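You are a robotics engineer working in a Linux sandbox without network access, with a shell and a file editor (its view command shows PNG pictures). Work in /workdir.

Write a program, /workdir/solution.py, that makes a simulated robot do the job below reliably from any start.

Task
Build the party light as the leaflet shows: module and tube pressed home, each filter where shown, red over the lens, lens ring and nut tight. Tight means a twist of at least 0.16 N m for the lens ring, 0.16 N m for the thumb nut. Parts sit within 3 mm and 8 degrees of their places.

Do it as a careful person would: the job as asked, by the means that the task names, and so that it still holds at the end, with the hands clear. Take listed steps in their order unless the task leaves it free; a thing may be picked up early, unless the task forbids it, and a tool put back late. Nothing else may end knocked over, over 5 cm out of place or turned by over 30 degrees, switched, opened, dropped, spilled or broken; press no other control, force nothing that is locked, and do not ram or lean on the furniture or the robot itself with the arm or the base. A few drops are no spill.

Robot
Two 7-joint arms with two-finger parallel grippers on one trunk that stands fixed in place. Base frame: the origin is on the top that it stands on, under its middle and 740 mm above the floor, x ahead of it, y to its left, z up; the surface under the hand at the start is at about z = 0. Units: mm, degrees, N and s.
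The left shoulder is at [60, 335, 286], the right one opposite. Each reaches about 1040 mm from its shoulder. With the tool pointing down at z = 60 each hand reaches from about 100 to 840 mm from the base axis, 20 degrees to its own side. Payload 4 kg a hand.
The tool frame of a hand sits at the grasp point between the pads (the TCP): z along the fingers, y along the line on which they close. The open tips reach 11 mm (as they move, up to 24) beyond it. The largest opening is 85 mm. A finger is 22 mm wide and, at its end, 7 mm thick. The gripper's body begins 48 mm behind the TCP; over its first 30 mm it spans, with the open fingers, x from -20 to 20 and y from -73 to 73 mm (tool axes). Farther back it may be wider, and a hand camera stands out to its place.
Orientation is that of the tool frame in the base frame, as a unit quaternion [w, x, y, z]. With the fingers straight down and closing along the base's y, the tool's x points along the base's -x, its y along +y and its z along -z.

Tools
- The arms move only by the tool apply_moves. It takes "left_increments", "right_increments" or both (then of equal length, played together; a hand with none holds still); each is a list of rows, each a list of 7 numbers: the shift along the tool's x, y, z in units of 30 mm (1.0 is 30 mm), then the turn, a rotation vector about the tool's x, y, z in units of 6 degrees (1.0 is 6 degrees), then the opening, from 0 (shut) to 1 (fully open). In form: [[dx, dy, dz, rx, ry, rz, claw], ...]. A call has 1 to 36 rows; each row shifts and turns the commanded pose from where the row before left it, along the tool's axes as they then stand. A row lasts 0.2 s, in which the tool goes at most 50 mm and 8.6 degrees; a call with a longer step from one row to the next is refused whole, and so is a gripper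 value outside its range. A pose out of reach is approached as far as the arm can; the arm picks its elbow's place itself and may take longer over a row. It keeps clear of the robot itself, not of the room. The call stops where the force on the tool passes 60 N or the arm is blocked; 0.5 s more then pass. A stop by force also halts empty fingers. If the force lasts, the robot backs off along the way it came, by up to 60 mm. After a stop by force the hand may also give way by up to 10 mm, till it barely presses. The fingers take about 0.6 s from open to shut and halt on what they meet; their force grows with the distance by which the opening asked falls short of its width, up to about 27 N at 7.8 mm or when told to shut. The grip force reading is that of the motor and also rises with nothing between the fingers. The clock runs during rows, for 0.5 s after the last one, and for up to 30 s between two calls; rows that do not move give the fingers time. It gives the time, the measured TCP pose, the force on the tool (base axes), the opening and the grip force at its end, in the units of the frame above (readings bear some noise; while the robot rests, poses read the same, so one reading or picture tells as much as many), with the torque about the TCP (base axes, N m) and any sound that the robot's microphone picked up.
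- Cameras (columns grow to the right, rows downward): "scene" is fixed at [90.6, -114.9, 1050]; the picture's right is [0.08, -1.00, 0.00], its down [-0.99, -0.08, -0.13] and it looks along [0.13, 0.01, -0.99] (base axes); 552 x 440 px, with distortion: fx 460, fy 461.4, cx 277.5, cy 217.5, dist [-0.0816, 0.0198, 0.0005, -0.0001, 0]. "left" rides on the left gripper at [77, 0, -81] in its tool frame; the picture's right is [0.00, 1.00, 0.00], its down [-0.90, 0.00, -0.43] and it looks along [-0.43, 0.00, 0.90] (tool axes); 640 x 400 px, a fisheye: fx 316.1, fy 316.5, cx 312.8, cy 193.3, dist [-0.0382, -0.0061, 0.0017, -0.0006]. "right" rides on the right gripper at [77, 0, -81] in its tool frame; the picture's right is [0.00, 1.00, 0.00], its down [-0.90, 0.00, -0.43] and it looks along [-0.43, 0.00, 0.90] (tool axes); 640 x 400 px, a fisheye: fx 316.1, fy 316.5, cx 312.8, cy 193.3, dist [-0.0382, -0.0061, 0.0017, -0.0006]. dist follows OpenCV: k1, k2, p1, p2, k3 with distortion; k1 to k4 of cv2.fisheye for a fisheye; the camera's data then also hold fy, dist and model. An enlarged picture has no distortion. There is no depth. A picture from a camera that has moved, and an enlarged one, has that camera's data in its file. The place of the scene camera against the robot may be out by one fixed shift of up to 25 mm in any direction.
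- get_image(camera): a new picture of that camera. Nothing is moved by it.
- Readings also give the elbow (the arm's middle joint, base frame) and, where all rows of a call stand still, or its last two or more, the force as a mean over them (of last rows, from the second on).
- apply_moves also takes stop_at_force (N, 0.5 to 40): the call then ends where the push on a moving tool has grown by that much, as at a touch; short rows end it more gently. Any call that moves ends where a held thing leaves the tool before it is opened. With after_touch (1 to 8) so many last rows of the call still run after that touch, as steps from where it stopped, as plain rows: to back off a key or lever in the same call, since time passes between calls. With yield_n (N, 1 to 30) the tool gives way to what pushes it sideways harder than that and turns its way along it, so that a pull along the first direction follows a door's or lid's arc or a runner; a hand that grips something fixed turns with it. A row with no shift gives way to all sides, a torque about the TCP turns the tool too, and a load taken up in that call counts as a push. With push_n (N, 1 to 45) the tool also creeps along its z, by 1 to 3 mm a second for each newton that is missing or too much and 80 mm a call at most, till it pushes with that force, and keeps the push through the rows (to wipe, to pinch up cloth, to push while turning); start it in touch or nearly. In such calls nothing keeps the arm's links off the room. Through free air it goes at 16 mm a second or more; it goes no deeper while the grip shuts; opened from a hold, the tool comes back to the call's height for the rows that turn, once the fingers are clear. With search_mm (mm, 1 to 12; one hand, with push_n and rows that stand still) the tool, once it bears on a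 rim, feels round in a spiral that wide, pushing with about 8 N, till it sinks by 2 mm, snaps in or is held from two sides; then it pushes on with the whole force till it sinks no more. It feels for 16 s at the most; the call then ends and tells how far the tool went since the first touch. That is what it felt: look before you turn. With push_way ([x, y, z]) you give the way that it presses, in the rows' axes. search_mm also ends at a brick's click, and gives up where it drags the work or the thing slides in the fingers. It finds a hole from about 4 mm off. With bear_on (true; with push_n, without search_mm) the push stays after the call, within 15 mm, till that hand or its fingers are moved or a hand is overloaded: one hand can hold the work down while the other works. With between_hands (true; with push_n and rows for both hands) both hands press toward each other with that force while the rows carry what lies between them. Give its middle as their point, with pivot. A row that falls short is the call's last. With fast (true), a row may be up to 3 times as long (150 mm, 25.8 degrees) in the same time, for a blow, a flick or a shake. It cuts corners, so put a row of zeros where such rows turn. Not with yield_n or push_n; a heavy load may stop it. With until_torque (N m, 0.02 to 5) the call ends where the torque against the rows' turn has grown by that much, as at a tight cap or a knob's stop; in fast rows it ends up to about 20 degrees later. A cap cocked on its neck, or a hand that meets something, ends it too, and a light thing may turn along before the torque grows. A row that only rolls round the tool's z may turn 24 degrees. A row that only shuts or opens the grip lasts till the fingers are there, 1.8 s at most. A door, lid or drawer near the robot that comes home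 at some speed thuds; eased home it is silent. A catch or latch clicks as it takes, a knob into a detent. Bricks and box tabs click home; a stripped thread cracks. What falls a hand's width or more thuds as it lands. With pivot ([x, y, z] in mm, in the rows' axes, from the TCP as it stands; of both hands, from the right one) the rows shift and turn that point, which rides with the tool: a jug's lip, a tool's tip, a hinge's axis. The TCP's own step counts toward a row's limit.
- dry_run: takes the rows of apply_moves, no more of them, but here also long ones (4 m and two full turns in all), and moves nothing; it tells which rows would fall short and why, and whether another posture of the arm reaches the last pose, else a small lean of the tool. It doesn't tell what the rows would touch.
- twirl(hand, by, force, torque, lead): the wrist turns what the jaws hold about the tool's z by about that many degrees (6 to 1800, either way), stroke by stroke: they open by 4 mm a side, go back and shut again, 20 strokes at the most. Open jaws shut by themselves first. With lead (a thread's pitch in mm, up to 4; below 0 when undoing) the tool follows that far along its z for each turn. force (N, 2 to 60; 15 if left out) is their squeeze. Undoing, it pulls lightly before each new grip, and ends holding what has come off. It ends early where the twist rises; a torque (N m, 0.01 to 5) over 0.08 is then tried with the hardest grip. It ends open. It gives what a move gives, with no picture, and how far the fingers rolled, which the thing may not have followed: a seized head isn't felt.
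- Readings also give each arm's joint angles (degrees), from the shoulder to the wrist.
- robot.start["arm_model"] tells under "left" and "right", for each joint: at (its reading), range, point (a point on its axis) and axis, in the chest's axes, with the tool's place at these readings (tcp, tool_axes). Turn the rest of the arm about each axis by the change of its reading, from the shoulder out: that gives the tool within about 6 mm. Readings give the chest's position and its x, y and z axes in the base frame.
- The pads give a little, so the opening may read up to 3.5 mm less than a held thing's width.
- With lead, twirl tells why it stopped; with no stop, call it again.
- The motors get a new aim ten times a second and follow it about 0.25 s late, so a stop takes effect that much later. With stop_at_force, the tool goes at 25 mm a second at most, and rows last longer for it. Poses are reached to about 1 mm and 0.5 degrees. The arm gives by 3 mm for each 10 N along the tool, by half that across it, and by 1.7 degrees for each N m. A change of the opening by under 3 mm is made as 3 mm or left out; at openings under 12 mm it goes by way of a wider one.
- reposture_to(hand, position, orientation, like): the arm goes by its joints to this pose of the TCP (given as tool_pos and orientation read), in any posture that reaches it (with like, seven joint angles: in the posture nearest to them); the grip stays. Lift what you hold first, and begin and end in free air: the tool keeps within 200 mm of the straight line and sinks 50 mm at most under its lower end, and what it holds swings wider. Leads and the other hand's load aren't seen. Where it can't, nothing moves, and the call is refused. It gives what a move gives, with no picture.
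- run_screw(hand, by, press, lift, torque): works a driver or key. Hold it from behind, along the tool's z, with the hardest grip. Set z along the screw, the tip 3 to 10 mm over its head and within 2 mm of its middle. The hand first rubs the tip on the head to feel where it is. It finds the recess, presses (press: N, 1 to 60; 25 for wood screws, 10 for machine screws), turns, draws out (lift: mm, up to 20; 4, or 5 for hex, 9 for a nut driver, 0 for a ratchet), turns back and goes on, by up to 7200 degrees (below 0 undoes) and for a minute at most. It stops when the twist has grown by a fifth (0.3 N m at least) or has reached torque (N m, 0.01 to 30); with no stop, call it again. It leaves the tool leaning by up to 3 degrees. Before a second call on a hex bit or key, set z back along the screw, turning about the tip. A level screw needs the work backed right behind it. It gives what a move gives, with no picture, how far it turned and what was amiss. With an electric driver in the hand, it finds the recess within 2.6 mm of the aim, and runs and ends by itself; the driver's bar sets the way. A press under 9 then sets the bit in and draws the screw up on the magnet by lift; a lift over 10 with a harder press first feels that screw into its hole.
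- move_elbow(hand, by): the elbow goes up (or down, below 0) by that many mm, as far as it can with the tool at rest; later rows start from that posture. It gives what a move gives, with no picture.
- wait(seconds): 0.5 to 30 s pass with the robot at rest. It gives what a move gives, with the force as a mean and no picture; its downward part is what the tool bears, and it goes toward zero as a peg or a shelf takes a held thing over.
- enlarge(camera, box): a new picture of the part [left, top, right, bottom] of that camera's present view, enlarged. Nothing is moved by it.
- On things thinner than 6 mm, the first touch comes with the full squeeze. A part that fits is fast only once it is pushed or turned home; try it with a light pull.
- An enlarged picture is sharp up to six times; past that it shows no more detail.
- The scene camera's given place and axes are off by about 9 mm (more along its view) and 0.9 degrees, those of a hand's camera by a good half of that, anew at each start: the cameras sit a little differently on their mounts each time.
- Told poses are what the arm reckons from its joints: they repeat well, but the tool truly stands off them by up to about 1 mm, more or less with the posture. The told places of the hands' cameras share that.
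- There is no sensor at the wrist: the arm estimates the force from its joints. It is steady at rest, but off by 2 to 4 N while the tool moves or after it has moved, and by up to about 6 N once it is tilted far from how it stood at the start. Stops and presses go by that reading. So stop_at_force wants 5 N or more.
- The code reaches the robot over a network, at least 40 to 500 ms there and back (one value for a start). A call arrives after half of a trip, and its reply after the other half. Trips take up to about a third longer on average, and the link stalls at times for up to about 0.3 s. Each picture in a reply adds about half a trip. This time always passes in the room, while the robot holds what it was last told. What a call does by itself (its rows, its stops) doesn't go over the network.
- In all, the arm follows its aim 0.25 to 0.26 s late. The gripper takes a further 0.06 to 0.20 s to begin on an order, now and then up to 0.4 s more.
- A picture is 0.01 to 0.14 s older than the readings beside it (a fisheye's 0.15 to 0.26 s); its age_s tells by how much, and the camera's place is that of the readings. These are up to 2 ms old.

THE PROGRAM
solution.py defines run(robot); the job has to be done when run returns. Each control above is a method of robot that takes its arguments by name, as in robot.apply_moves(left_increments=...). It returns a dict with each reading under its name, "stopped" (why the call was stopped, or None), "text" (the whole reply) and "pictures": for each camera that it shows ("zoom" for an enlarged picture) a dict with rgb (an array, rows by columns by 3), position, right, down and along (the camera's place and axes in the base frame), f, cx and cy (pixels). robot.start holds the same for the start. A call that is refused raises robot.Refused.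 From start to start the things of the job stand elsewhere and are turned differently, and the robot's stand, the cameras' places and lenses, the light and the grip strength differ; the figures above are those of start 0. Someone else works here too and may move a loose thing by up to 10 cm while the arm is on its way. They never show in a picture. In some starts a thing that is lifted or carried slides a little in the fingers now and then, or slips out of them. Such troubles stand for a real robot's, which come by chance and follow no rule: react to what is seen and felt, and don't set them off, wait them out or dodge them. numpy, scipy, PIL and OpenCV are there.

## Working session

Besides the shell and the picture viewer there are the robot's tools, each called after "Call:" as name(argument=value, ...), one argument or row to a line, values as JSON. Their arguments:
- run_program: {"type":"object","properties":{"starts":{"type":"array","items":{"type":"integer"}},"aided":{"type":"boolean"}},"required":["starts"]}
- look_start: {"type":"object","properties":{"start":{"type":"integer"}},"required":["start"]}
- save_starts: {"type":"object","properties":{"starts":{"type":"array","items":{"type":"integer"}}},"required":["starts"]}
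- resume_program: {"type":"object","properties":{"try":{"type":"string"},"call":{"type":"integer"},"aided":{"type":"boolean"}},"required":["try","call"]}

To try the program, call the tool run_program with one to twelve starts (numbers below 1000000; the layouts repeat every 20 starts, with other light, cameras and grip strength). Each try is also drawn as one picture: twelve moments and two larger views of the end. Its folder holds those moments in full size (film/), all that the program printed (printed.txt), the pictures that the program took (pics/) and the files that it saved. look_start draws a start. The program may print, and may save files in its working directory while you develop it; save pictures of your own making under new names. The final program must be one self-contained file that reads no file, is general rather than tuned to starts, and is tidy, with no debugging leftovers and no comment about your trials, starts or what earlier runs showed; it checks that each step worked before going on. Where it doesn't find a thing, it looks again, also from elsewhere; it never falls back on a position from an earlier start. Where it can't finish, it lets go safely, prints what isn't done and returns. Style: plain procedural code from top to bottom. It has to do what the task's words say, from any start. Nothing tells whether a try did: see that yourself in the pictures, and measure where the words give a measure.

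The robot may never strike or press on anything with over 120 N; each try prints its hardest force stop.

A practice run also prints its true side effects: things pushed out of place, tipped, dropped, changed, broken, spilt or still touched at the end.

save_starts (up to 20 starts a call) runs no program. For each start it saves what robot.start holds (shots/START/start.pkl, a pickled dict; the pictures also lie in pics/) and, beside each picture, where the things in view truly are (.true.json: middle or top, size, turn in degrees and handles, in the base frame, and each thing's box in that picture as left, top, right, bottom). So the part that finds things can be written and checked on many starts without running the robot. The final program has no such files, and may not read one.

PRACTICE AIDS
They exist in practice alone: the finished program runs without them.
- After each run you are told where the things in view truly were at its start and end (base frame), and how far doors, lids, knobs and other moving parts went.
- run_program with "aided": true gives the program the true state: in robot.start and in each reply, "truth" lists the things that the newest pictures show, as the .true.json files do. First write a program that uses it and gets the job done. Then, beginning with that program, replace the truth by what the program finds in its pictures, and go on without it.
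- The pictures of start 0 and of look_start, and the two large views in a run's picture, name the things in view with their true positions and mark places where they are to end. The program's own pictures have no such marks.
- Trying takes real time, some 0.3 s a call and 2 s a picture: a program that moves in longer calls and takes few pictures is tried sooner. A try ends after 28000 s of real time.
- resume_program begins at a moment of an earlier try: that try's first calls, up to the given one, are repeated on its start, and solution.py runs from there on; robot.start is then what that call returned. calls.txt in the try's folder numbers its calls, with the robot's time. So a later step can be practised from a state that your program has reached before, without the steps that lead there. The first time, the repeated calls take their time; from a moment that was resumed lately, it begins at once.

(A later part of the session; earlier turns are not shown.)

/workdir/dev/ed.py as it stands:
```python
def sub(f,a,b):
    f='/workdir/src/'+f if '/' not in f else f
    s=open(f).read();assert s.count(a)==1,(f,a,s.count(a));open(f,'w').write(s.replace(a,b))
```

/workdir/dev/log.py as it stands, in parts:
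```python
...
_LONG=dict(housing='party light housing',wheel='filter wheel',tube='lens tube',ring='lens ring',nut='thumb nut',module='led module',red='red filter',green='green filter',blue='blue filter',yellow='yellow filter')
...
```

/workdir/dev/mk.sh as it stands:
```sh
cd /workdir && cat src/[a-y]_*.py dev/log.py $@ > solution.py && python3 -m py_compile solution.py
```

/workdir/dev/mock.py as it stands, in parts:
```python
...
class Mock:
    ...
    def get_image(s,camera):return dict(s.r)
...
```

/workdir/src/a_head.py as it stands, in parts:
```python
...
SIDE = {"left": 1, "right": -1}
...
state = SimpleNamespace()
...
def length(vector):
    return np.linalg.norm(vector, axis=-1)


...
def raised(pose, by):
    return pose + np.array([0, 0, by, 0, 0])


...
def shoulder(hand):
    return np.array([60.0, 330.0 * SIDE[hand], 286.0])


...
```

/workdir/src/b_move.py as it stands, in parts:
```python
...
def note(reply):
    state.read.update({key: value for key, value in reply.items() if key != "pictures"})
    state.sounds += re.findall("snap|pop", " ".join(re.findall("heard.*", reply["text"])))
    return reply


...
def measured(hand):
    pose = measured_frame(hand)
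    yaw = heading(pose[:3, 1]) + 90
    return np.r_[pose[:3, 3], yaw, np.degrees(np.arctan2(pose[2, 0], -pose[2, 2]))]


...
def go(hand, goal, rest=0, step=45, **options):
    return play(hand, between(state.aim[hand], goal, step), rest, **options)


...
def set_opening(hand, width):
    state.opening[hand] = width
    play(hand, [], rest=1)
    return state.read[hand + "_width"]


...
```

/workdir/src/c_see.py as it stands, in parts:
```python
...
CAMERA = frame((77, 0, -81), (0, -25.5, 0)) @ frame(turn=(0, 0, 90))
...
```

```bash
cd /workdir; cat runs/029_start7/printed.txt; grep -n -B1 -A1 -E ' (20[0-9]|21[0-9]|25[0-9]|26[0-2])\.[0-9] s' runs/029_start7/calls.txt | head -70; for s in 1 4 8 9 11; do echo == $s; grep -A34 'tighten ring' runs/029_start$s/log.txt | head -36 | cut -c1-110; done
```

```text
the ring does not get tight; trying again
the ring does not get tight; trying again
the ring does not get tight; trying again
the ring does not get tight; trying again
the ring does not get tight; trying again
the ring does not get tight; trying again
gave up on the ring. Not done: ring, wheel, red, yellow, blue, green, nut
done ['housing', 'module', 'tube']
100-100 199.0 s apply_moves
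101:101 200.0 s apply_moves
102:102 202.3 s apply_moves
103:103 203.6 s apply_moves
104:104 205.9 s apply_moves
105:105 206.0 s enlarge
106:106 207.4 s apply_moves
107:107 211.3 s reposture_to
108:108 212.5 s apply_moves
109:109 212.7 s enlarge
110:110 214.3 s apply_moves
111:111 217.1 s apply_moves
112:112 218.6 s apply_moves
113-113 220.2 s apply_moves
--
132-132 249.9 s apply_moves
133:133 250.8 s apply_moves
134:134 252.2 s apply_moves
135:135 254.5 s apply_moves
136:136 256.4 s apply_moves
137:137 259.8 s apply_moves
138:138 261.3 s apply_moves
139:139 262.9 s apply_moves
140-140 263.7 s apply_moves
== 1
 449.6 tighten ring
 451.7 travel left [223.8  34.9 190.   56.    0. ]
 463.9 measure_base left housing
 463.9   truth housing ([263.0, 33.0, 66.0], -4.0, 0, [0.0, 132.0])
 463.9   fit 50 housing [224.6  35.7   0. ] moved [0.8 0.8 0. ] [0.  0.  0.2] q 0.93
 473.2    twist 60 0.13 [-1.4, 3.5, 16.3] [224.9, 35.0, 99.1] 44.0
 474.9    ! ['heard: pop']
 474.9    twist 120 0.09 [-0.3, 1.5, 16.6] [224.6, 35.1, 98.5] 44.0
 477.4    ! ['heard: snap']
 483.7    twist 60 0.04 [-4.1, 4.0, 16.7] [224.0, 35.8, 98.8] 43.5
 485.4    twist 120 0.08 [-3.9, 4.0, 16.8] [224.1, 36.0, 98.5] 43.5
 494.0    twist 60 0.11 [-1.6, 3.7, 14.2] [224.4, 35.7, 97.8] 43.5
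 495.7    twist 120 0.06 [-1.3, 5.5, 14.4] [224.3, 35.5, 97.5] 43.5
 504.3    twist 60 0.07 [-4.1, 5.0, 16.9] [224.2, 35.7, 98.1] 44.4
 506.0    twist 120 0.05 [-3.2, 3.4, 14.1] [224.3, 35.8, 97.6] 44.4
 514.6    twist 60 -0.05 [-2.1, 5.7, 16.0] [224.5, 35.5, 98.8] 44.4
 516.4    twist 120 0.05 [-1.4, 6.1, 12.5] [224.3, 35.2, 98.3] 44.4
 525.3    twist 60 0.01 [-2.0, 6.9, 16.5] [224.9, 35.6, 99.1] 43.5
 527.0    twist 120 0.01 [-1.9, 7.1, 15.4] [224.3, 35.0, 98.4] 43.5
 535.4    twist 60 0.12 [-2.8, 3.7, 14.8] [224.0, 35.7, 97.8] 44.0
 537.2    twist 120 0.15 [-2.1, 3.8, 15.9] [224.1, 35.9, 97.5] 44.0
 545.6    twist 60 0.07 [-2.6, 4.4, 16.7] [224.3, 35.8, 98.8] 44.4
 547.5    twist 120 0.36 [-0.6, 2.5, 6.5] [224.6, 35.2, 95.2] 44.0
 555.3    twist 12 0.22 [-3.9, 2.4, 10.6] [223.7, 36.2, 96.9] 44.4
 557.1    twist 72 0.27 [-1.6, 3.3, 1.4] [225.5, 36.2, 93.1] 44.0
 558.4    ! ['heard: pop']
 558.4    twist 84 0.03 [-0.3, 1.1, 0.8] [224.6, 35.9, 93.0] 43.5
 559.9    twist 120 0.04 [-3.6, 3.5, 1.9] [224.6, 35.9, 94.2] 43.5
 572.5    twist 60 0.07 [-2.1, 1.6, 1.1] [223.8, 36.2, 93.2] 43.5
 574.2    twist 120 0.01 [-3.4, 0.4, 0.3] [224.6, 36.4, 93.5] 43.5
 586.3    twist 60 0.01 [-2.1, -0.4, 0.6] [224.4, 35.8, 93.6] 44.0
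 588.1    twist 120 0.00 [-3.1, 1.2, 1.4] [224.3, 35.9, 94.3] 44.0
 600.6    twist 60 0.05 [-4.0, -0.2, -0.3] [223.8, 35.5, 94.0] 44.0
 602.3    twist 120 0.07 [-1.8, 1.9, 1.0] [224.2, 36.0, 94.4] 44.0
 614.9    twist 60 0.10 [-3.1, 1.3, 0.4] [224.3, 36.1, 94.1] 43.3
--
== 4
 231.5 tighten ring
 232.7 travel right [271.6  27.2 190.   87.3   0. ]
 237.6 measure_base right housing
 237.6   truth housing ([238.0, 9.0, 66.0], -153.0, 0, [0.0, 132.0])
 237.6   fit 36 housing [272.   27.5   0. ] moved [0.4 0.3 0. ] [0. 0. 0.] q 0.89
 248.1    twist 60 -0.04 [3.6, -1.4, -0.8] [272.7, 27.0, 93.8] 44.0
 249.5    twist 120 0.04 [1.5, -1.3, 0.5] [271.9, 27.2, 93.4] 44.0
 260.0    twist 60 0.12 [4.5, -0.6, -1.5] [272.5, 27.0, 93.9] 44.0
 261.6    twist 120 0.06 [1.4, -1.8, -0.4] [271.6, 27.7, 93.5] 44.0
 270.6    ! ['stopped in row 14 (right hand): the force on the tool changed by as much as was asked; the comma
 272.0    twist 60 0.08 [4.6, -1.0, 5.6] [273.8, 27.6, 95.9] 43.5
 273.4    twist 120 -0.04 [2.4, -1.8, 5.9] [273.6, 26.9, 95.7] 43.5
 283.7    twist 60 0.02 [3.0, -0.5, -0.9] [273.1, 27.4, 93.3] 44.0
 285.1    twist 120 -0.05 [1.7, -0.5, 1.0] [271.7, 27.2, 92.9] 44.0
 295.4    twist 60 0.08 [4.0, 0.3, -1.7] [273.4, 27.7, 94.0] 43.5
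 296.8    twist 120 0.05 [2.9, -1.2, -0.3] [273.0, 27.4, 94.3] 43.5
 307.0    twist 60 -0.00 [3.8, -1.5, -1.1] [272.6, 26.9, 93.8] 44.0
 308.4    twist 120 0.02 [1.5, -2.3, -0.4] [271.4, 27.2, 93.7] 44.0
 318.7    twist 60 0.00 [3.7, -0.5, -1.2] [272.2, 27.3, 94.5] 44.0
 320.3    twist 120 0.06 [1.4, -1.6, -0.5] [271.7, 27.2, 93.8] 44.0
 330.7    twist 60 0.01 [4.0, -1.0, -1.0] [273.9, 27.6, 95.2] 43.5
 332.2    twist 120 -0.01 [5.1, -0.7, -0.4] [273.3, 26.7, 94.4] 43.5
 342.7    twist 60 0.01 [3.0, -0.5, 0.3] [274.0, 27.6, 94.9] 43.5
 344.1    twist 120 0.01 [3.5, -2.8, -0.4] [273.4, 26.2, 95.4] 43.5
 354.4    twist 60 0.12 [4.1, -1.1, -0.3] [272.7, 27.5, 95.6] 44.0
 355.8    twist 120 -0.08 [2.4, -1.5, -0.7] [271.7, 27.3, 95.4] 44.0
 366.1    twist 60 0.05 [1.4, -1.4, -0.3] [271.8, 27.3, 96.3] 44.0
 367.5    twist 120 0.00 [2.4, -0.8, 0.0] [271.8, 28.0, 95.9] 44.0
 377.9    twist 60 0.12 [4.2, 0.0, 0.4] [273.7, 27.8, 96.7] 43.5
 379.3    twist 120 0.01 [5.3, -3.1, 0.2] [273.4, 26.9, 96.2] 43.5
 389.7    twist 60 0.02 [3.2, -2.2, -0.2] [272.9, 27.3, 96.8] 44.0
 391.1    twist 120 0.07 [1.9, -2.4, -1.0] [271.7, 27.3, 96.9] 44.0
 401.5    twist 60 0.02 [4.2, 0.5, -0.3] [273.9, 27.4, 97.6] 43.5
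 402.9    twist 120 0.05 [3.5, -3.2, 0.7] [273.3, 26.5, 97.4] 43.5
 413.2    twist 60 0.03 [3.9, -0.4, 0.8] [274.2, 28.1, 98.4] 43.5
--
== 8
 324.1 tighten ring
 325.6 travel right [249.5 -85.1 190.   75.    0. ]
 333.9 measure_base right housing
 333.9   truth housing ([285.0, -77.0, 66.0], 14.0, 0, [0.0, 132.0])
 333.9   fit 38 housing [248.8 -85.4   0. ] moved [-0.7 -0.3  0. ] [0. 0. 0.] q 0.91
 342.0    ! ['heard: pop']
 342.0    twist 60 -0.03 [-1.3, -0.6, 9.6] [248.7, -86.0, 96.5] 44.0
 343.7    twist 120 -0.06 [-2.3, -2.8, 9.9] [248.6, -87.1, 95.9] 44.0
 354.7    twist 60 -0.08 [0.7, 0.0, -0.9] [249.0, -86.1, 93.3] 44.0
 356.3    twist 120 -0.04 [0.1, -4.3, 1.0] [248.3, -86.8, 93.2] 44.0
 365.3    ! ['stopped in row 11 (right hand): the force on the tool changed by as much as was asked; the comma
 366.9    twist 60 0.12 [-2.3, -5.2, 22.4] [249.2, -85.9, 98.7] 44.0
 368.5    twist 120 0.09 [-2.9, -6.3, 18.4] [248.7, -87.0, 98.3] 44.0
 380.1    twist 60 -0.02 [2.5, -3.8, 0.0] [249.4, -85.7, 92.3] 44.0
 381.7    twist 120 -0.03 [0.2, -3.9, 0.6] [248.2, -86.8, 92.1] 44.0
 391.4    ! ['stopped in row 14 (right hand): the force on the tool changed by as much as was asked; the comma
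 393.2    twist 60 0.07 [1.1, -1.4, 7.7] [249.2, -85.7, 93.9] 43.6
 394.7    twist 120 -0.07 [-2.0, -2.5, 8.3] [249.1, -87.2, 93.5] 43.6
 403.6    ! ['stopped in row 11 (right hand): the force on the tool changed by as much as was asked; the comma
 405.2    twist 60 -0.03 [0.8, -1.5, 4.2] [249.6, -85.8, 95.7] 44.0
 406.8    twist 120 0.12 [-1.3, -5.4, 5.9] [248.5, -87.1, 95.2] 44.0
 418.3    twist 60 0.06 [1.0, -0.9, 1.8] [249.2, -85.9, 93.4] 44.0
 419.9    twist 120 -0.20 [0.0, -5.2, 0.3] [248.7, -86.9, 94.2] 44.0
 429.5    ! ['stopped in row 14 (right hand): the force on the tool changed by as much as was asked; the comma
 431.1    twist 60 -0.01 [1.1, -0.1, 3.8] [249.6, -85.7, 93.3] 43.6
 432.6    twist 120 0.00 [0.4, -4.5, 1.6] [248.8, -87.4, 92.9] 43.6
 444.4    twist 60 0.01 [1.3, -3.1, -1.2] [249.6, -86.0, 93.5] 44.0
 446.0    twist 120 0.06 [-0.8, -3.7, 1.1] [248.0, -86.8, 93.7] 44.0
 458.1    twist 60 0.17 [0.4, 0.4, 1.9] [248.8, -85.7, 93.8] 44.0
 459.7    twist 120 0.01 [-0.4, -3.0, 0.8] [248.3, -86.8, 94.0] 44.0
 468.4    ! ['stopped in row 10 (right hand): the force on the tool changed by as much as was asked; the comma
 470.0    twist 60 0.09 [-0.9, -3.9, 14.9] [249.4, -86.3, 98.7] 43.6
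 471.6    twist 120 0.01 [-1.7, -3.2, 14.6] [248.3, -87.0, 98.2] 43.6
 481.2    ! ['stopped in row 13 (right hand): the force on the tool changed by as much as was asked; the comma
 482.8    twist 60 0.10 [-0.7, -1.4, 12.4] [249.3, -85.9, 96.0] 44.0
--
== 9
 287.6 tighten ring
 289.5 travel right [233.2  22.1 190.  145.6   0. ]
 295.1 measure_base right housing
 295.1   truth housing ([230.0, -15.0, 66.0], -94.0, 0, [0.0, 132.0])
 295.1   fit 41 housing [232.9  22.8   0. ] moved [-0.4  0.7  0. ] [0.  0.  0.2] q 0.87
 304.0    twist 60 0.02 [-2.9, -1.9, 19.8] [233.3, 23.1, 101.1] 44.4
 305.9    twist 120 0.15 [-0.9, -4.7, 19.3] [234.0, 22.7, 100.8] 44.4
 314.7    twist 60 0.10 [-1.1, -5.2, 20.2] [233.2, 22.9, 100.4] 44.0
 316.4    ! ['heard: pop']
 316.4    twist 120 0.15 [-0.8, -1.6, 16.0] [233.8, 23.1, 100.2] 44.0
 319.1    ! ['heard: snap']
 325.2    twist 60 0.15 [-2.3, -5.5, 19.0] [232.9, 22.5, 101.1] 44.0
 326.9    twist 120 0.10 [-3.8, -4.2, 20.4] [232.9, 22.4, 100.5] 44.0
 335.9    twist 60 0.07 [-3.0, -1.0, 16.4] [232.9, 22.3, 100.3] 44.4
 337.7    twist 120 0.09 [-2.2, -4.0, 16.9] [232.9, 22.3, 100.1] 44.4
 346.2    twist 60 0.04 [-2.3, -3.7, 18.3] [232.9, 22.5, 100.5] 44.0
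 347.9    twist 120 0.02 [-1.9, -5.9, 17.9] [233.2, 22.4, 100.2] 44.0
 356.8    twist 60 0.14 [-2.5, -5.3, 18.2] [232.9, 22.5, 100.4] 44.0
 358.5    twist 120 -0.01 [-2.3, -4.4, 17.9] [233.0, 22.3, 100.1] 44.0
 367.3    twist 60 -0.06 [-2.4, -4.2, 19.1] [233.0, 22.3, 100.8] 44.4
 369.1    twist 120 -0.01 [-2.7, -5.2, 19.8] [232.8, 22.4, 100.6] 44.4
 377.7    twist 60 0.27 [-0.2, -4.8, 18.9] [233.1, 22.5, 100.5] 44.0
 378.9    twist 72 0.33 [-1.5, -1.9, 14.3] [233.1, 23.3, 99.4] 44.4
 386.6    twist 12 0.28 [-1.3, -3.2, 15.6] [232.5, 23.2, 99.0] 44.4
 387.8    twist 24 0.15 [-1.6, -1.7, 11.4] [232.6, 23.1, 97.5] 44.0
 389.5    twist 84 0.54 [2.6, -2.7, 2.4] [233.1, 22.4, 93.8] 44.0
 390.8    ! ['heard: pop']
 390.8    twist 96 0.11 [1.2, -1.9, 5.1] [233.2, 22.6, 93.7] 44.0
 392.2    twist 120 0.05 [0.9, -2.2, 4.7] [233.1, 22.6, 93.7] 44.0
 402.3    ! ['stopped in row 11 (right hand): the force on the tool changed by as much as was asked; the comma
 404.0    twist 60 0.23 [-0.4, -2.2, 12.1] [233.8, 23.4, 96.9] 43.6
 405.8    twist 120 -0.05 [0.0, -2.7, 12.8] [234.7, 22.7, 96.6] 43.6
 417.7    twist 60 -0.02 [-0.8, 1.0, 0.9] [233.4, 22.2, 92.8] 44.0
 419.4    twist 120 0.13 [2.5, -1.4, -0.6] [233.6, 22.4, 93.0] 44.0
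 431.4    twist 60 -0.15 [0.3, 1.0, 0.3] [233.6, 23.0, 93.4] 44.0
--
== 11
 302.9 tighten ring
 304.7 travel left [295.3 156.9 190.  -29.9   0. ]
 314.0 measure_base left housing
 314.0   truth housing ([295.0, 120.0, 66.0], -90.0, 0, [0.0, 132.0])
 314.0   fit 37 housing [295.1 157.5   0. ] moved [-0.1  0.5  0. ] [ 0.   0.  -0.1] q 0.91
 322.4    twist 60 0.22 [-3.8, 3.1, 25.2] [295.0, 157.1, 100.8] 43.9
 324.0    twist 120 -0.08 [-0.9, 4.6, 22.9] [295.0, 157.1, 100.5] 43.9
 332.2    twist 60 -0.10 [-4.2, 1.5, 24.9] [295.1, 156.8, 100.8] 43.7
 333.9    twist 120 0.09 [-2.7, 0.7, 22.0] [294.7, 157.0, 100.7] 43.7
 342.4    twist 60 -0.10 [-4.1, 3.4, 24.3] [295.1, 157.0, 100.3] 44.5
 344.0    twist 120 0.06 [-2.3, 3.7, 22.2] [295.2, 157.1, 100.1] 44.5
 352.6    twist 60 0.05 [-4.2, 4.0, 24.3] [295.3, 157.2, 101.2] 43.9
 354.2    twist 120 0.06 [-1.5, 4.5, 24.2] [295.2, 157.2, 101.0] 43.9
 362.4    twist 60 0.05 [-3.6, 5.7, 24.4] [295.3, 157.4, 100.9] 43.7
 364.0    twist 120 0.04 [-2.8, 3.6, 24.6] [295.3, 157.3, 100.8] 43.7
 372.2    twist 60 0.01 [-1.8, 3.2, 24.3] [295.3, 157.0, 100.6] 44.5
 373.8    twist 120 -0.01 [-2.9, 5.2, 24.4] [295.0, 157.2, 100.4] 44.5
 382.3    twist 60 -0.04 [-5.4, 1.7, 25.2] [295.4, 157.5, 101.1] 43.9
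 383.9    twist 120 0.12 [-0.9, 2.7, 23.8] [295.4, 157.3, 100.6] 43.9
 392.2    twist 60 0.18 [-3.0, 3.6, 25.4] [295.4, 157.6, 100.7] 43.7
 394.3    ! ['heard: pop']
 394.3    twist 120 0.08 [0.7, 3.4, 13.3] [295.4, 157.6, 97.2] 43.9
 403.4    ! ['stopped in row 10 (left hand): the force on the tool changed by as much as was asked; the comman
 405.0    twist 60 -0.06 [0.3, 0.3, 22.2] [295.4, 156.4, 99.0] 43.9
 406.6    twist 120 0.18 [-0.2, 3.0, 18.0] [295.3, 157.1, 97.8] 43.9
 415.9    ! ['stopped in row 9 (left hand): the force on the tool changed by as much as was asked; the command
 417.6    twist 60 0.15 [-0.2, 2.9, 22.8] [296.0, 157.1, 98.9] 44.5
 419.2    twist 120 0.14 [0.1, 5.2, 18.4] [295.4, 156.8, 97.6] 44.5
 428.7    ! ['stopped in row 10 (left hand): the force on the tool changed by as much as was asked; the comman
 430.3    twist 60 0.07 [1.5, 0.4, 20.0] [295.6, 156.6, 99.4] 43.9
 431.9    twist 120 0.03 [0.1, 3.2, 20.0] [295.6, 156.6, 99.3] 43.9
 441.6    ! ['stopped in row 9 (left hand): the force on the tool changed by as much as was asked; the command
 443.2    twist 60 0.07 [-2.4, 2.6, 22.0] [295.5, 156.9, 98.0] 43.7
 444.8    twist 120 0.09 [2.3, 2.9, 18.8] [295.2, 157.0, 97.6] 43.9
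 454.4    ! ['stopped in row 11 (left hand): the force on the tool changed by as much as was asked; the comman
--
```

```bash
cd /workdir; cat > dev/x0.py <<'EOF'

def xinit(robot):
    vars(state).update(robot=robot, read={}, sounds=[], held=None, things={}, coming=[], clutter=[], wood={}, last={}, done=["housing"], setbacks=0,
        mount=dict.fromkeys(SIDE, CAMERA), opening={}, parked=dict.fromkeys(SIDE, True))
    note(robot.start)
    r=note(robot.wait(seconds=0.5))
    state.aim = {hand: measured(hand) for hand in SIDE}
    state.opening={h:(0 if r[h+'_gripper_force']>10 else r[h+'_width']) for h in SIDE}
def rep(tag,hand,truth=()):
    r=state.read
    s=f"{r['time']:6.1f} {tag:14s} aim {state.aim[hand]} pos {r[hand+'_tool_pos']} F {r[hand+'_wrist_force']} M {r[hand+'_moment']} w {r[hand+'_width']} g {r[hand+'_gripper_force']} {state.sounds}"
    state.sounds.clear()
    if truth:
        t=state.robot.get_image(camera=hand).get('truth') or []
        for n in truth:
            s+='\n        '+' '.join(f"{n} {x['centre']} yaw {x['yaw']} tilt {x['tilt']} z {x['foot_top_z']}" for x in t if x['name']==_LONG[n])
    print(s,flush=True)
EOF
cat > dev/x1.py <<'EOF'

def run(robot):
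    xinit(robot);h='left'
    T=('tube','ring','housing')
    rep('start',h,T)
    print(robot.start['text'])
    set_opening(h,53);rep('open',h,T)
    base=state.aim[h].copy();base[:2]=307.2,-127.0
    go(h,np.r_[base[:2],125,base[3],0],rest=1);rep('up',h,T)
    set_opening(h,31);rep('narrow',h)
    # tips reach 23.6 -> ring top ~92 => TCP ~115
    for z in range(118,100,-2):
        go(h,np.r_[base[:2],z,base[3],0],rest=2);snap='snap' in state.sounds;rep('press %d'%z,h)
        if snap or state.read[h+'_wrist_force'][2]>42:break
    go(h,np.r_[base[:2],125,base[3],0],rest=1);rep('up',h,T)
    if not snap:
        set_opening(h,53);go(h,np.r_[base[:2],99,base[3],0],rest=1)
        set_opening(h,0);rep('grip',h,T)
        for z in (101,103,105,107):
            go(h,np.r_[base[:2],z,base[3],0],rest=1);rep('lift %d'%z,h,T[:1])
        for z in range(103,86,-2):
            go(h,np.r_[base[:2],z,base[3],0],rest=1);snap='snap' in state.sounds;rep('down %d'%z,h,T[:1])
            if snap:break
EOF
sh dev/mk.sh dev/x0.py dev/x1.py
```

```text
(no output)
```

Call:
resume_program(
  try="029_start7",
  call=137,
  aided=true,
)

```text
start 7: the program ran to its end; ended at 298 s after 48 calls; force stops 0; side effects: light lens is still touched; picture: runs/030_start7/film.png
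truly, at the start (base frame, mm): party light housing middle [268.0, -124.0, 66.0], turned 173.0 degrees; filter wheel middle [269.0, -292.0, 12.0], turned -174.0 degrees; red filter middle [109.0, -179.0, 9.0], turned 155.0 degrees; green filter middle [417.0, -108.0, 9.0], turned 158.0 degrees; blue filter middle [294.0, 47.0, 9.0], turned -80.0 degrees; yellow filter middle [25.0, -161.0, 9.0], turned 132.0 degrees; led module middle [401.0, 203.0, 12.0], turned -60.0 degrees; lens tube middle [330.0, 306.0, 21.0], turned -112.0 degrees; lens ring middle [211.0, 22.0, 8.0], turned -95.0 degrees; thumb nut middle [275.0, 234.0, 8.0], turned -126.0 degrees; leaflet middle [565.0, 48.0, 133.0], turned -90.0 degrees; lamp holder block middle [195.0, 170.0, 8.0], turned -90.0 degrees; pitch knob middle [355.0, -400.0, 9.0], turned -90.0 degrees; volume knob middle [385.0, -440.0, 9.0], turned -90.0 degrees
truly, at the end (base frame, mm): party light housing middle [269.0, -124.0, 66.0], turned 173.0 degrees; filter wheel middle [269.0, -292.0, 12.0], turned -174.0 degrees; red filter middle [109.0, -179.0, 9.0], turned 155.0 degrees; green filter middle [417.0, -108.0, 9.0], turned 158.0 degrees; blue filter middle [294.0, 47.0, 9.0], turned -80.0 degrees; yellow filter middle [25.0, -161.0, 9.0], turned 132.0 degrees; led module middle [306.0, -129.0, 55.0], turned 54.0 degrees; lens tube middle [306.0, -129.0, 61.0], turned -121.0 degrees; lens ring middle [306.0, -129.0, 84.0], turned 141.0 degrees; thumb nut middle [275.0, 234.0, 8.0], turned -126.0 degrees; pitch knob middle [355.0, -400.0, 9.0], turned -90.0 degrees; leaflet middle [565.0, 48.0, 133.0], turned -90.0 degrees; lamp holder block middle [195.0, 170.0, 8.0], turned -90.0 degrees; volume knob middle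 [385.0, -440.0, 9.0], turned -90.0 degrees; platter middle [253.0, -485.0, 20.0], turned -90.0 degrees; idler wheel middle [390.0, -500.0, 8.0], turned -90.0 degrees
0.6, 1.7, -0.6] M [-0.38, -0.02, 0.07] w 43.7 g 39.3 []
        tube [306.0, -129.0, 65.0] yaw -121.0 tilt 0 z [44.0, 86.0]
 285.2 lift 105       aim [ 307.2 -127.   105.    52.8    0. ] pos [307.9, -125.9, 103.9] F [-0.3, 1.2, -1.2] M [-0.25, 0.01, 0.07] w 43.7 g 39.9 []
        tube [306.0, -129.0, 66.0] yaw -121.0 tilt 0 z [45.0, 87.0]
 286.4 lift 107       aim [ 307.2 -127.   107.    52.8    0. ] pos [307.6, -126.0, 105.8] F [-0.5, 0.7, -1.0] M [-0.21, 0.09, -0.02] w 43.7 g 39.5 []
        tube [306.0, -129.0, 68.0] yaw -121.0 tilt 0 z [47.0, 89.0]
 287.7 down 103       aim [ 307.2 -127.   103.    52.8    0. ] pos [307.9, -126.1, 102.3] F [-0.6, 1.0, -0.6] M [-0.3, 0.1, 0.07] w 43.7 g 39.7 []
        tube [306.0, -129.0, 65.0] yaw -121.0 tilt 0 z [44.0, 86.0]
 289.0 down 101       aim [ 307.2 -127.   101.    52.8    0. ] pos [307.7, -126.1, 100.1] F [-0.3, 0.7, -0.7] M [-0.33, 0.07, 0.06] w 43.7 g 39.7 []
        tube [306.0, -129.0, 63.0] yaw -121.0 tilt 0 z [42.0, 84.0]
 290.2 down 99        aim [ 307.2 -127.    99.    52.8    0. ] pos [307.9, -126.4, 99.9] F [-0.4, 1.6, 2.8] M [-0.35, 0.05, 0.02] w 43.7 g 39.6 []
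        tube [306.0, -129.0, 62.0] yaw -121.0 tilt 0 z [41.0, 83.0]
 291.5 down 97        aim [ 307.2 -127.    97.    52.8    0. ] pos [307.9, -126.5, 99.8] F [-1.0, 2.7, 5.3] M [-0.29, 0.08, 0.02] w 43.7 g 39.6 []
        tube [306.0, -129.0, 62.0] yaw -121.0 tilt 0 z [41.0, 83.0]
 292.8 down 95        aim [ 307.2 -127.    95.    52.8    0. ] pos [307.9, -126.5, 99.7] F [-1.6, 3.8, 8.9] M [-0.23, 0.12, 0.01] w 43.7 g 39.6 []
        tube [306.0, -129.0, 62.0] yaw -121.0 tilt 0 z [41.0, 83.0]
 294.1 down 93        aim [ 307.2 -127.    93.    52.8    0. ] pos [307.8, -126.5, 99.7] F [-1.1, 3.8, 11.9] M [-0.21, 0.14, 0.01] w 43.7 g 39.5 []
        tube [306.0, -129.0, 62.0] yaw -121.0 tilt 0 z [41.0, 83.0]
 295.4 down 91        aim [ 307.2 -127.    91.    52.8    0. ] pos [307.9, -126.6, 99.6] F [-2.6, 5.8, 16.0] M [-0.13, 0.21, 0.01] w 43.7 g 39.5 []
        tube [306.0, -129.0, 62.0] yaw -121.0 tilt 0 z [41.0, 83.0]
 296.6 down 89        aim [ 307.2 -127.    89.    52.8    0. ] pos [307.9, -126.5, 99.6] F [-2.3, 6.0, 19.0] M [-0.13, 0.19, 0.02] w 43.7 g 39.9 []
        tube [306.0, -129.0, 62.0] yaw -121.0 tilt 0 z [41.0, 83.0]
 297.9 down 87        aim [ 307.2 -127.    87.    52.8    0. ] pos [308.0, -126.5, 98.0] F [-2.7, 6.8, 20.6] M [-0.07, 0.23, 0.05] w 43.7 g 39.8 []
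        tube [306.0, -129.0, 61.0] yaw -121.0 tilt 0 z [40.0, 82.0]
```

```bash
cd /workdir; cut -c1-220 runs/030_start7/printed.txt | head -90
```

```text
 260.9 start          aim [ 306.8 -128.   100.    52.8   -0.1] pos [306.8, -128.0, 100.0] F [-1.4, -0.7, 2.9] M [-0.13, 0.3, 0.03] w 43.7 g 38.8 []
        tube [307.0, -129.0, 62.0] yaw -121.0 tilt 0 z [41.0, 83.0]
        ring [307.0, -129.0, 85.0] yaw 141.0 tilt 0 z [77.0, 93.0]
        housing [269.0, -124.0, 66.0] yaw 173.0 tilt 0 z [0.0, 132.0]
time: 259.8
left_tool_pos: [307.0, -127.9, 100.0]
left_orientation: [0.003, 0.895, 0.445, -0.002]
left_wrist_force: [-0.9, 0.3, 3.0]
left_moment: [-0.01, 0.2, 0.04]
left_width: 43.7
left_gripper_force: 39.1
left_joint angles: [62.7, 40.4, 2.3, 88.3, -2.3, 51.1, -112.4]
left_elbow: [190.0, 90.0, 606.1]
right_tool_pos: [59.8, -630.0, 350.2]
right_orientation: [-0.001, 0.708, -0.706, 0.001]
right_wrist_force: [0.0, 0.3, -1.1]
right_moment: [-0.15, -0.15, -0.21]
right_width: 85.1
right_gripper_force: 0.1
right_joint angles: [-70.4, -2.1, 19.3, 100.5, 0.6, 81.5, -0.3]
right_elbow: [50.0, -318.9, 706.0]
left joints allow a turn about the tool's z of: [340.0, -110.0]
chest position: [-0.0, 0.2, 285.8]
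chest axes: [[1.0, 0.0, 0.0], [0.0, 1.0, 0.0], [0.0, 0.0, 1.0]]
stopped in row 14 (left hand): the force on the tool changed by as much as was asked; the commanded pose now lies on the row's line, as far along as the tool got
 262.4 open           aim [ 306.8 -128.   100.    52.8   -0.1] pos [307.5, -127.0, 99.0] F [-0.3, -0.1, 0.4] M [-0.01, 0.04, 0.03] w 52.9 g 0.0 []
        tube [307.0, -128.0, 62.0] yaw -121.0 tilt 0 z [41.0, 83.0]
        ring [307.0, -128.0, 85.0] yaw 141.0 tilt 0 z [77.0, 93.0]
        housing [269.0, -124.0, 66.0] yaw 173.0 tilt 0 z [0.0, 132.0]
 263.7 up             aim [ 307.2 -127.   125.    52.8    0. ] pos [307.5, -125.5, 124.0] F [0.6, 0.8, -1.2] M [-0.18, 0.21, 0.07] w 52.9 g 0.0 []
        tube [307.0, -128.0, 62.0] yaw -121.0 tilt 0 z [41.0, 83.0]
        ring [307.0, -128.0, 85.0] yaw 141.0 tilt 0 z [77.0, 93.0]
        housing [269.0, -124.0, 66.0] yaw 173.0 tilt 0 z [0.0, 132.0]
 265.1 narrow         aim [ 307.2 -127.   125.    52.8    0. ] pos [307.6, -125.6, 124.1] F [0.7, 0.7, -1.4] M [-0.16, 0.22, 0.08] w 30.8 g 0.1 []
 266.4 press 118      aim [ 307.2 -127.   118.    52.8    0. ] pos [307.2, -125.5, 116.9] F [0.8, 1.2, 0.7] M [-0.25, 0.21, 0.04] w 30.8 g 0.0 []
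 267.6 press 116      aim [ 307.2 -127.   116.    52.8    0. ] pos [307.3, -125.9, 115.9] F [0.3, 0.6, 2.3] M [-0.26, 0.05, 0.02] w 30.8 g 0.1 []
 268.9 press 114      aim [ 307.2 -127.   114.    52.8    0. ] pos [307.3, -126.0, 115.9] F [-0.2, 1.2, 4.7] M [-0.2, 0.06, 0.02] w 30.8 g 0.0 []
 270.1 press 112      aim [ 307.2 -127.   112.    52.8    0. ] pos [307.4, -126.2, 115.8] F [-0.6, 2.1, 8.2] M [-0.16, 0.1, 0.01] w 30.8 g 0.2 []
 271.3 press 110      aim [ 307.2 -127.   110.    52.8    0. ] pos [307.6, -126.6, 115.6] F [-1.1, 3.1, 11.8] M [-0.09, 0.15, 0.01] w 30.8 g 1.0 []
 272.6 press 108      aim [ 307.2 -127.   108.    52.8    0. ] pos [307.6, -126.7, 115.5] F [-0.9, 3.2, 14.9] M [-0.06, 0.13, 0.0] w 31.3 g 1.3 []
 273.8 press 106      aim [ 307.2 -127.   106.    52.8    0. ] pos [307.6, -126.8, 115.4] F [-1.3, 4.2, 18.3] M [-0.01, 0.17, 0.0] w 31.3 g 2.3 []
 275.1 press 104      aim [ 307.2 -127.   104.    52.8    0. ] pos [308.0, -126.8, 114.5] F [-1.7, 3.4, 20.0] M [0.08, 0.35, 0.14] w 31.3 g 1.9 []
 276.3 press 102      aim [ 307.2 -127.   102.    52.8    0. ] pos [308.2, -127.0, 114.4] F [-1.8, 5.8, 23.9] M [0.14, 0.39, 0.13] w 31.5 g 3.3 []
 277.3 up             aim [ 307.2 -127.   125.    52.8    0. ] pos [307.2, -125.7, 123.7] F [-0.4, 0.6, 1.1] M [-0.24, 0.15, 0.13] w 30.8 g 0.1 []
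        tube [306.0, -129.0, 61.0] yaw -121.0 tilt 0 z [40.0, 82.0]
        ring [306.0, -129.0, 84.0] yaw 141.0 tilt 0 z [76.0, 92.0]
        housing [269.0, -124.0, 66.0] yaw 173.0 tilt 0 z [0.0, 132.0]
 281.4 grip           aim [ 307.2 -127.    99.    52.8    0. ] pos [307.7, -126.2, 98.4] F [0.1, 1.0, 1.4] M [-0.24, 0.18, 0.04] w 43.7 g 39.7 []
        tube [306.0, -129.0, 61.0] yaw -121.0 tilt 0 z [40.0, 82.0]
        ring [306.0, -129.0, 84.0] yaw 141.0 tilt 0 z [76.0, 92.0]
        housing [269.0, -124.0, 66.0] yaw 173.0 tilt 0 z [0.0, 132.0]
 282.6 lift 101       aim [ 307.2 -127.   101.    52.8    0. ] pos [308.0, -126.1, 100.0] F [-0.8, 1.2, 0.2] M [-0.43, -0.08, 0.05] w 43.7 g 39.5 []
        tube [306.0, -129.0, 63.0] yaw -121.0 tilt 0 z [42.0, 84.0]
 283.9 lift 103       aim [ 307.2 -127.   103.    52.8    0. ] pos [307.9, -126.1, 102.2] F [-0.6, 1.7, -0.6] M [-0.38, -0.02, 0.07] w 43.7 g 39.3 []
        tube [306.0, -129.0, 65.0] yaw -121.0 tilt 0 z [44.0, 86.0]
 285.2 lift 105       aim [ 307.2 -127.   105.    52.8    0. ] pos [307.9, -125.9, 103.9] F [-0.3, 1.2, -1.2] M [-0.25, 0.01, 0.07] w 43.7 g 39.9 []
        tube [306.0, -129.0, 66.0] yaw -121.0 tilt 0 z [45.0, 87.0]
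 286.4 lift 107       aim [ 307.2 -127.   107.    52.8    0. ] pos [307.6, -126.0, 105.8] F [-0.5, 0.7, -1.0] M [-0.21, 0.09, -0.02] w 43.7 g 39.5 []
        tube [306.0, -129.0, 68.0] yaw -121.0 tilt 0 z [47.0, 89.0]
 287.7 down 103       aim [ 307.2 -127.   103.    52.8    0. ] pos [307.9, -126.1, 102.3] F [-0.6, 1.0, -0.6] M [-0.3, 0.1, 0.07] w 43.7 g 39.7 []
        tube [306.0, -129.0, 65.0] yaw -121.0 tilt 0 z [44.0, 86.0]
 289.0 down 101       aim [ 307.2 -127.   101.    52.8    0. ] pos [307.7, -126.1, 100.1] F [-0.3, 0.7, -0.7] M [-0.33, 0.07, 0.06] w 43.7 g 39.7 []
        tube [306.0, -129.0, 63.0] yaw -121.0 tilt 0 z [42.0, 84.0]
 290.2 down 99        aim [ 307.2 -127.    99.    52.8    0. ] pos [307.9, -126.4, 99.9] F [-0.4, 1.6, 2.8] M [-0.35, 0.05, 0.02] w 43.7 g 39.6 []
        tube [306.0, -129.0, 62.0] yaw -121.0 tilt 0 z [41.0, 83.0]
 291.5 down 97        aim [ 307.2 -127.    97.    52.8    0. ] pos [307.9, -126.5, 99.8] F [-1.0, 2.7, 5.3] M [-0.29, 0.08, 0.02] w 43.7 g 39.6 []
        tube [306.0, -129.0, 62.0] yaw -121.0 tilt 0 z [41.0, 83.0]
 292.8 down 95        aim [ 307.2 -127.    95.    52.8    0. ] pos [307.9, -126.5, 99.7] F [-1.6, 3.8, 8.9] M [-0.23, 0.12, 0.01] w 43.7 g 39.6 []
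        tube [306.0, -129.0, 62.0] yaw -121.0 tilt 0 z [41.0, 83.0]
 294.1 down 93        aim [ 307.2 -127.    93.    52.8    0. ] pos [307.8, -126.5, 99.7] F [-1.1, 3.8, 11.9] M [-0.21, 0.14, 0.01] w 43.7 g 39.5 []
        tube [306.0, -129.0, 62.0] yaw -121.0 tilt 0 z [41.0, 83.0]
 295.4 down 91        aim [ 307.2 -127.    91.    52.8    0. ] pos [307.9, -126.6, 99.6] F [-2.6, 5.8, 16.0] M [-0.13, 0.21, 0.01] w 43.7 g 39.5 []
        tube [306.0, -129.0, 62.0] yaw -121.0 tilt 0 z [41.0, 83.0]
 296.6 down 89        aim [ 307.2 -127.    89.    52.8    0. ] pos [307.9, -126.5, 99.6] F [-2.3, 6.0, 19.0] M [-0.13, 0.19, 0.02] w 43.7 g 39.9 []
        tube [306.0, -129.0, 62.0] yaw -121.0 tilt 0 z [41.0, 83.0]
 297.9 down 87        aim [ 307.2 -127.    87.    52.8    0. ] pos [308.0, -126.5, 98.0] F [-2.7, 6.8, 20.6] M [-0.07, 0.23, 0.05] w 43.7 g 39.8 []
        tube [306.0, -129.0, 61.0] yaw -121.0 tilt 0 z [40.0, 82.0]
```

```bash
cd /workdir; python3 - <<'EOF'
exec(open('/workdir/dev/ed.py').read())
sub('/workdir/dev/x0.py',"t=state.robot.get_image(camera=hand).get('truth') or []","x=state.robot.get_image(camera=hand);t=x.get('truth') or []\n        if 'heard' in x['text']:s+=' IMG'+x['text']")
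EOF
cat >> dev/x0.py <<'EOF'
def sync(h):
    state.aim[h]=measured(h)
def force(h):return np.array(state.read[h+'_wrist_force'])
EOF
cat > dev/x1.py <<'EOF'

def run(robot):
    xinit(robot);h='left'
    T=('tube','ring','module')
    set_opening(h,53);go(h,raised(state.aim[h],25),rest=3);sync(h)
    base=state.aim[h].copy();base[:2]=307.0,-127.6
    at=lambda z,d=(0,0):np.r_[base[:2]+d,z,base[3],0]
    go(h,at(125),rest=1);rep('up',h,T)
    x=robot.get_image(camera=h);print([t for t in x['truth'] if 'lens' in t['name']])
    set_opening(h,31);rep('narrow',h)
    inward=(shoulder(h)-base[:3])[:2];inward/=length(inward)
    for z in range(118,88,-3):
        d=inward*max(0,117-z)*0.12
        go(h,at(z,d),rest=2);rep('press %d'%z,h)
        if force(h)[2]>42:break
    go(h,at(125),rest=1);rep('up',h,T)
    set_opening(h,53);go(h,at(97),rest=1)
    set_opening(h,0);rep('grip',h,T)
    for z in (99,101,105,115):
        go(h,at(z),rest=1);rep('lift %d'%z,h,T[:1])
    for z in (108,103,100,98,96,94,92,90,88,86,84):
        d=inward*max(0,98-z)*0.12
        go(h,at(z,d),rest=1);snap='snap' in state.sounds;rep('down %d'%z,h,T[:1])
        if snap:break
    go(h,at(96),rest=1);rep('relax',h,T[:1])
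    set_opening(h,53);rep('open',h,T)
EOF
sh dev/mk.sh dev/x0.py dev/x1.py
```

```text
(no output)
```

Call:
resume_program(
  try="029_start7",
  call=137,
  aided=true,
)

```text
start 7: the program crashed; ended at 280 s after 18 calls; force stops 0; side effects: none; picture: runs/031_start7/film.png
truly, at the start (base frame, mm): party light housing middle [268.0, -124.0, 66.0], turned 173.0 degrees; filter wheel middle [269.0, -292.0, 12.0], turned -174.0 degrees; red filter middle [109.0, -179.0, 9.0], turned 155.0 degrees; green filter middle [417.0, -108.0, 9.0], turned 158.0 degrees; blue filter middle [294.0, 47.0, 9.0], turned -80.0 degrees; yellow filter middle [25.0, -161.0, 9.0], turned 132.0 degrees; led module middle [401.0, 203.0, 12.0], turned -60.0 degrees; lens tube middle [330.0, 306.0, 21.0], turned -112.0 degrees; lens ring middle [211.0, 22.0, 8.0], turned -95.0 degrees; thumb nut middle [275.0, 234.0, 8.0], turned -126.0 degrees; leaflet middle [565.0, 48.0, 133.0], turned -90.0 degrees; lamp holder block middle [195.0, 170.0, 8.0], turned -90.0 degrees; pitch knob middle [355.0, -400.0, 9.0], turned -90.0 degrees; volume knob middle [385.0, -440.0, 9.0], turned -90.0 degrees
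truly, at the end (base frame, mm): party light housing middle [269.0, -124.0, 66.0], turned 173.0 degrees; filter wheel middle [269.0, -292.0, 12.0], turned -174.0 degrees; red filter middle [109.0, -179.0, 9.0], turned 155.0 degrees; green filter middle [417.0, -108.0, 9.0], turned 158.0 degrees; blue filter middle [294.0, 47.0, 9.0], turned -80.0 degrees; yellow filter middle [25.0, -161.0, 9.0], turned 132.0 degrees; led module middle [306.0, -129.0, 55.0], turned 54.0 degrees; lens tube middle [306.0, -128.0, 61.0], turned -121.0 degrees; lens ring middle [306.0, -128.0, 84.0], turned 141.0 degrees; thumb nut middle [275.0, 234.0, 8.0], turned -126.0 degrees; pitch knob middle [355.0, -400.0, 9.0], turned -90.0 degrees; leaflet middle [565.0, 48.0, 133.0], turned -90.0 degrees; lamp holder block middle [195.0, 170.0, 8.0], turned -90.0 degrees; volume knob middle [385.0, -440.0, 9.0], turned -90.0 degrees; platter middle [253.0, -485.0, 20.0], turned -90.0 degrees; idler wheel middle [390.0, -500.0, 8.0], turned -90.0 degrees
0]}, {'name': 'lens ring', 'centre': [307.0, -128.0, 85.0], 'size': [44.0, 44.0, 16.0], 'yaw': 141.0, 'tilt': 0, 'foot_top_z': [77.0, 93.0]}]
 266.3 narrow         aim [ 307.  -127.6  125.    52.8    0. ] pos [306.6, -127.6, 125.1] F [-0.5, 1.8, 0.5] M [-0.43, 0.02, -0.06] w 30.8 g 0.0 []
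 267.6 press 118      aim [ 307.  -127.6  118.    52.8    0. ] pos [306.8, -128.0, 117.6] F [-1.3, 0.6, 0.6] M [-0.21, -0.08, 0.05] w 30.8 g 0.1 []
 268.8 press 115      aim [ 306.9 -127.4  115.    52.8    0. ] pos [306.7, -127.1, 115.9] F [-1.6, 1.8, 2.9] M [-0.13, -0.09, 0.12] w 30.8 g 0.6 []
 270.0 press 112      aim [ 306.7 -127.1  112.    52.8    0. ] pos [306.8, -127.1, 115.8] F [-2.2, 2.6, 7.6] M [-0.05, -0.06, 0.11] w 31.3 g 1.7 []
 271.3 press 109      aim [ 306.5 -126.8  109.    52.8    0. ] pos [306.9, -127.2, 115.7] F [-3.0, 4.1, 13.2] M [0.04, 0.0, 0.1] w 31.3 g 1.9 []
 272.5 press 106      aim [ 306.4 -126.4  106.    52.8    0. ] pos [306.7, -127.2, 115.6] F [-2.5, 4.1, 16.1] M [0.04, -0.01, 0.11] w 31.3 g 1.9 []
 273.8 press 103      aim [ 306.2 -126.1  103.    52.8    0. ] pos [307.1, -127.6, 114.7] F [-2.3, 3.7, 19.7] M [0.22, 0.08, 0.16] w 31.5 g 3.1 []
 275.0 press 100      aim [ 306.  -125.8  100.    52.8    0. ] pos [307.1, -127.6, 114.7] F [-3.0, 3.7, 24.4] M [0.27, 0.13, 0.17] w 31.5 g 2.8 []
 276.2 press 97       aim [ 305.9 -125.5   97.    52.8    0. ] pos [307.2, -127.7, 114.6] F [-3.6, 5.2, 29.7] M [0.34, 0.22, 0.18] w 32.0 g 4.4 []
 277.5 press 94       aim [ 305.7 -125.2   94.    52.8    0. ] pos [307.3, -127.7, 114.6] F [-3.3, 5.5, 34.3] M [0.41, 0.27, 0.16] w 32.0 g 4.8 []
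 278.7 press 91       aim [ 305.5 -124.9   91.    52.8    0. ] pos [307.4, -127.9, 114.5] F [-4.1, 7.0, 39.8] M [0.5, 0.34, 0.15] w 32.4 g 5.9 []
Traceback (most recent call last):
  File "solution.py", line 1293, in run
    go(h,at(125),rest=1);rep('up',h,T)
    ~~^^^^^^^^^^^^^^^^^^
  File "solution.py", line 291, in go
    return play(hand, between(state.aim[hand], goal, step), rest, **options)
  File "solution.py", line 286, in play
    raise Trouble(f"the {hand} arm stopped: {reply['stopped'] or 'out of reach'}")
<run_path>.Trouble: the left arm stopped: stopped in row 2 (left hand): the held thing left the tool; the commanded pose is now the measured one
```

```bash
cd /workdir; cut -c1-600 runs/031_start7/printed.txt | sed 's/  */ /g'
```

```text
 264.5 up aim [ 307. -127.6 125. 52.8 0. ] pos [306.6, -127.7, 125.2] F [-0.4, 1.7, 0.5] M [-0.42, 0.02, -0.05] w 52.9 g 0.1 []
 tube [307.0, -128.0, 62.0] yaw -121.0 tilt 0 z [41.0, 83.0]
 ring [307.0, -128.0, 85.0] yaw 141.0 tilt 0 z [77.0, 93.0]
 module [306.0, -129.0, 55.0] yaw 54.0 tilt 0 z [41.0, 69.0]
[{'name': 'lens tube', 'centre': [307.0, -128.0, 62.0], 'size': [40.0, 40.0, 42.0], 'yaw': -121.0, 'tilt': 0, 'foot_top_z': [41.0, 83.0]}, {'name': 'lens ring', 'centre': [307.0, -128.0, 85.0], 'size': [44.0, 44.0, 16.0], 'yaw': 141.0, 'tilt': 0, 'foot_top_z': [77.0, 93.0]}]
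 266.3 narrow aim [ 307. -127.6 125. 52.8 0. ] pos [306.6, -127.6, 125.1] F [-0.5, 1.8, 0.5] M [-0.43, 0.02, -0.06] w 30.8 g 0.0 []
 267.6 press 118 aim [ 307. -127.6 118. 52.8 0. ] pos [306.8, -128.0, 117.6] F [-1.3, 0.6, 0.6] M [-0.21, -0.08, 0.05] w 30.8 g 0.1 []
 268.8 press 115 aim [ 306.9 -127.4 115. 52.8 0. ] pos [306.7, -127.1, 115.9] F [-1.6, 1.8, 2.9] M [-0.13, -0.09, 0.12] w 30.8 g 0.6 []
 270.0 press 112 aim [ 306.7 -127.1 112. 52.8 0. ] pos [306.8, -127.1, 115.8] F [-2.2, 2.6, 7.6] M [-0.05, -0.06, 0.11] w 31.3 g 1.7 []
 271.3 press 109 aim [ 306.5 -126.8 109. 52.8 0. ] pos [306.9, -127.2, 115.7] F [-3.0, 4.1, 13.2] M [0.04, 0.0, 0.1] w 31.3 g 1.9 []
 272.5 press 106 aim [ 306.4 -126.4 106. 52.8 0. ] pos [306.7, -127.2, 115.6] F [-2.5, 4.1, 16.1] M [0.04, -0.01, 0.11] w 31.3 g 1.9 []
 273.8 press 103 aim [ 306.2 -126.1 103. 52.8 0. ] pos [307.1, -127.6, 114.7] F [-2.3, 3.7, 19.7] M [0.22, 0.08, 0.16] w 31.5 g 3.1 []
 275.0 press 100 aim [ 306. -125.8 100. 52.8 0. ] pos [307.1, -127.6, 114.7] F [-3.0, 3.7, 24.4] M [0.27, 0.13, 0.17] w 31.5 g 2.8 []
 276.2 press 97 aim [ 305.9 -125.5 97. 52.8 0. ] pos [307.2, -127.7, 114.6] F [-3.6, 5.2, 29.7] M [0.34, 0.22, 0.18] w 32.0 g 4.4 []
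 277.5 press 94 aim [ 305.7 -125.2 94. 52.8 0. ] pos [307.3, -127.7, 114.6] F [-3.3, 5.5, 34.3] M [0.41, 0.27, 0.16] w 32.0 g 4.8 []
 278.7 press 91 aim [ 305.5 -124.9 91. 52.8 0. ] pos [307.4, -127.9, 114.5] F [-4.1, 7.0, 39.8] M [0.5, 0.34, 0.15] w 32.4 g 5.9 []
Traceback (most recent call last):
 File "solution.py", line 1293, in run
 go(h,at(125),rest=1);rep('up',h,T)
 ~~^^^^^^^^^^^^^^^^^^
 File "solution.py", line 291, in go
 return play(hand, between(state.aim[hand], goal, step), rest, **options)
 File "solution.py", line 286, in play
 raise Trouble(f"the {hand} arm stopped: {reply['stopped'] or 'out of reach'}")
<run_path>.Trouble: the left arm stopped: stopped in row 2 (left hand): the held thing left the tool; the commanded pose is now the measured one
```

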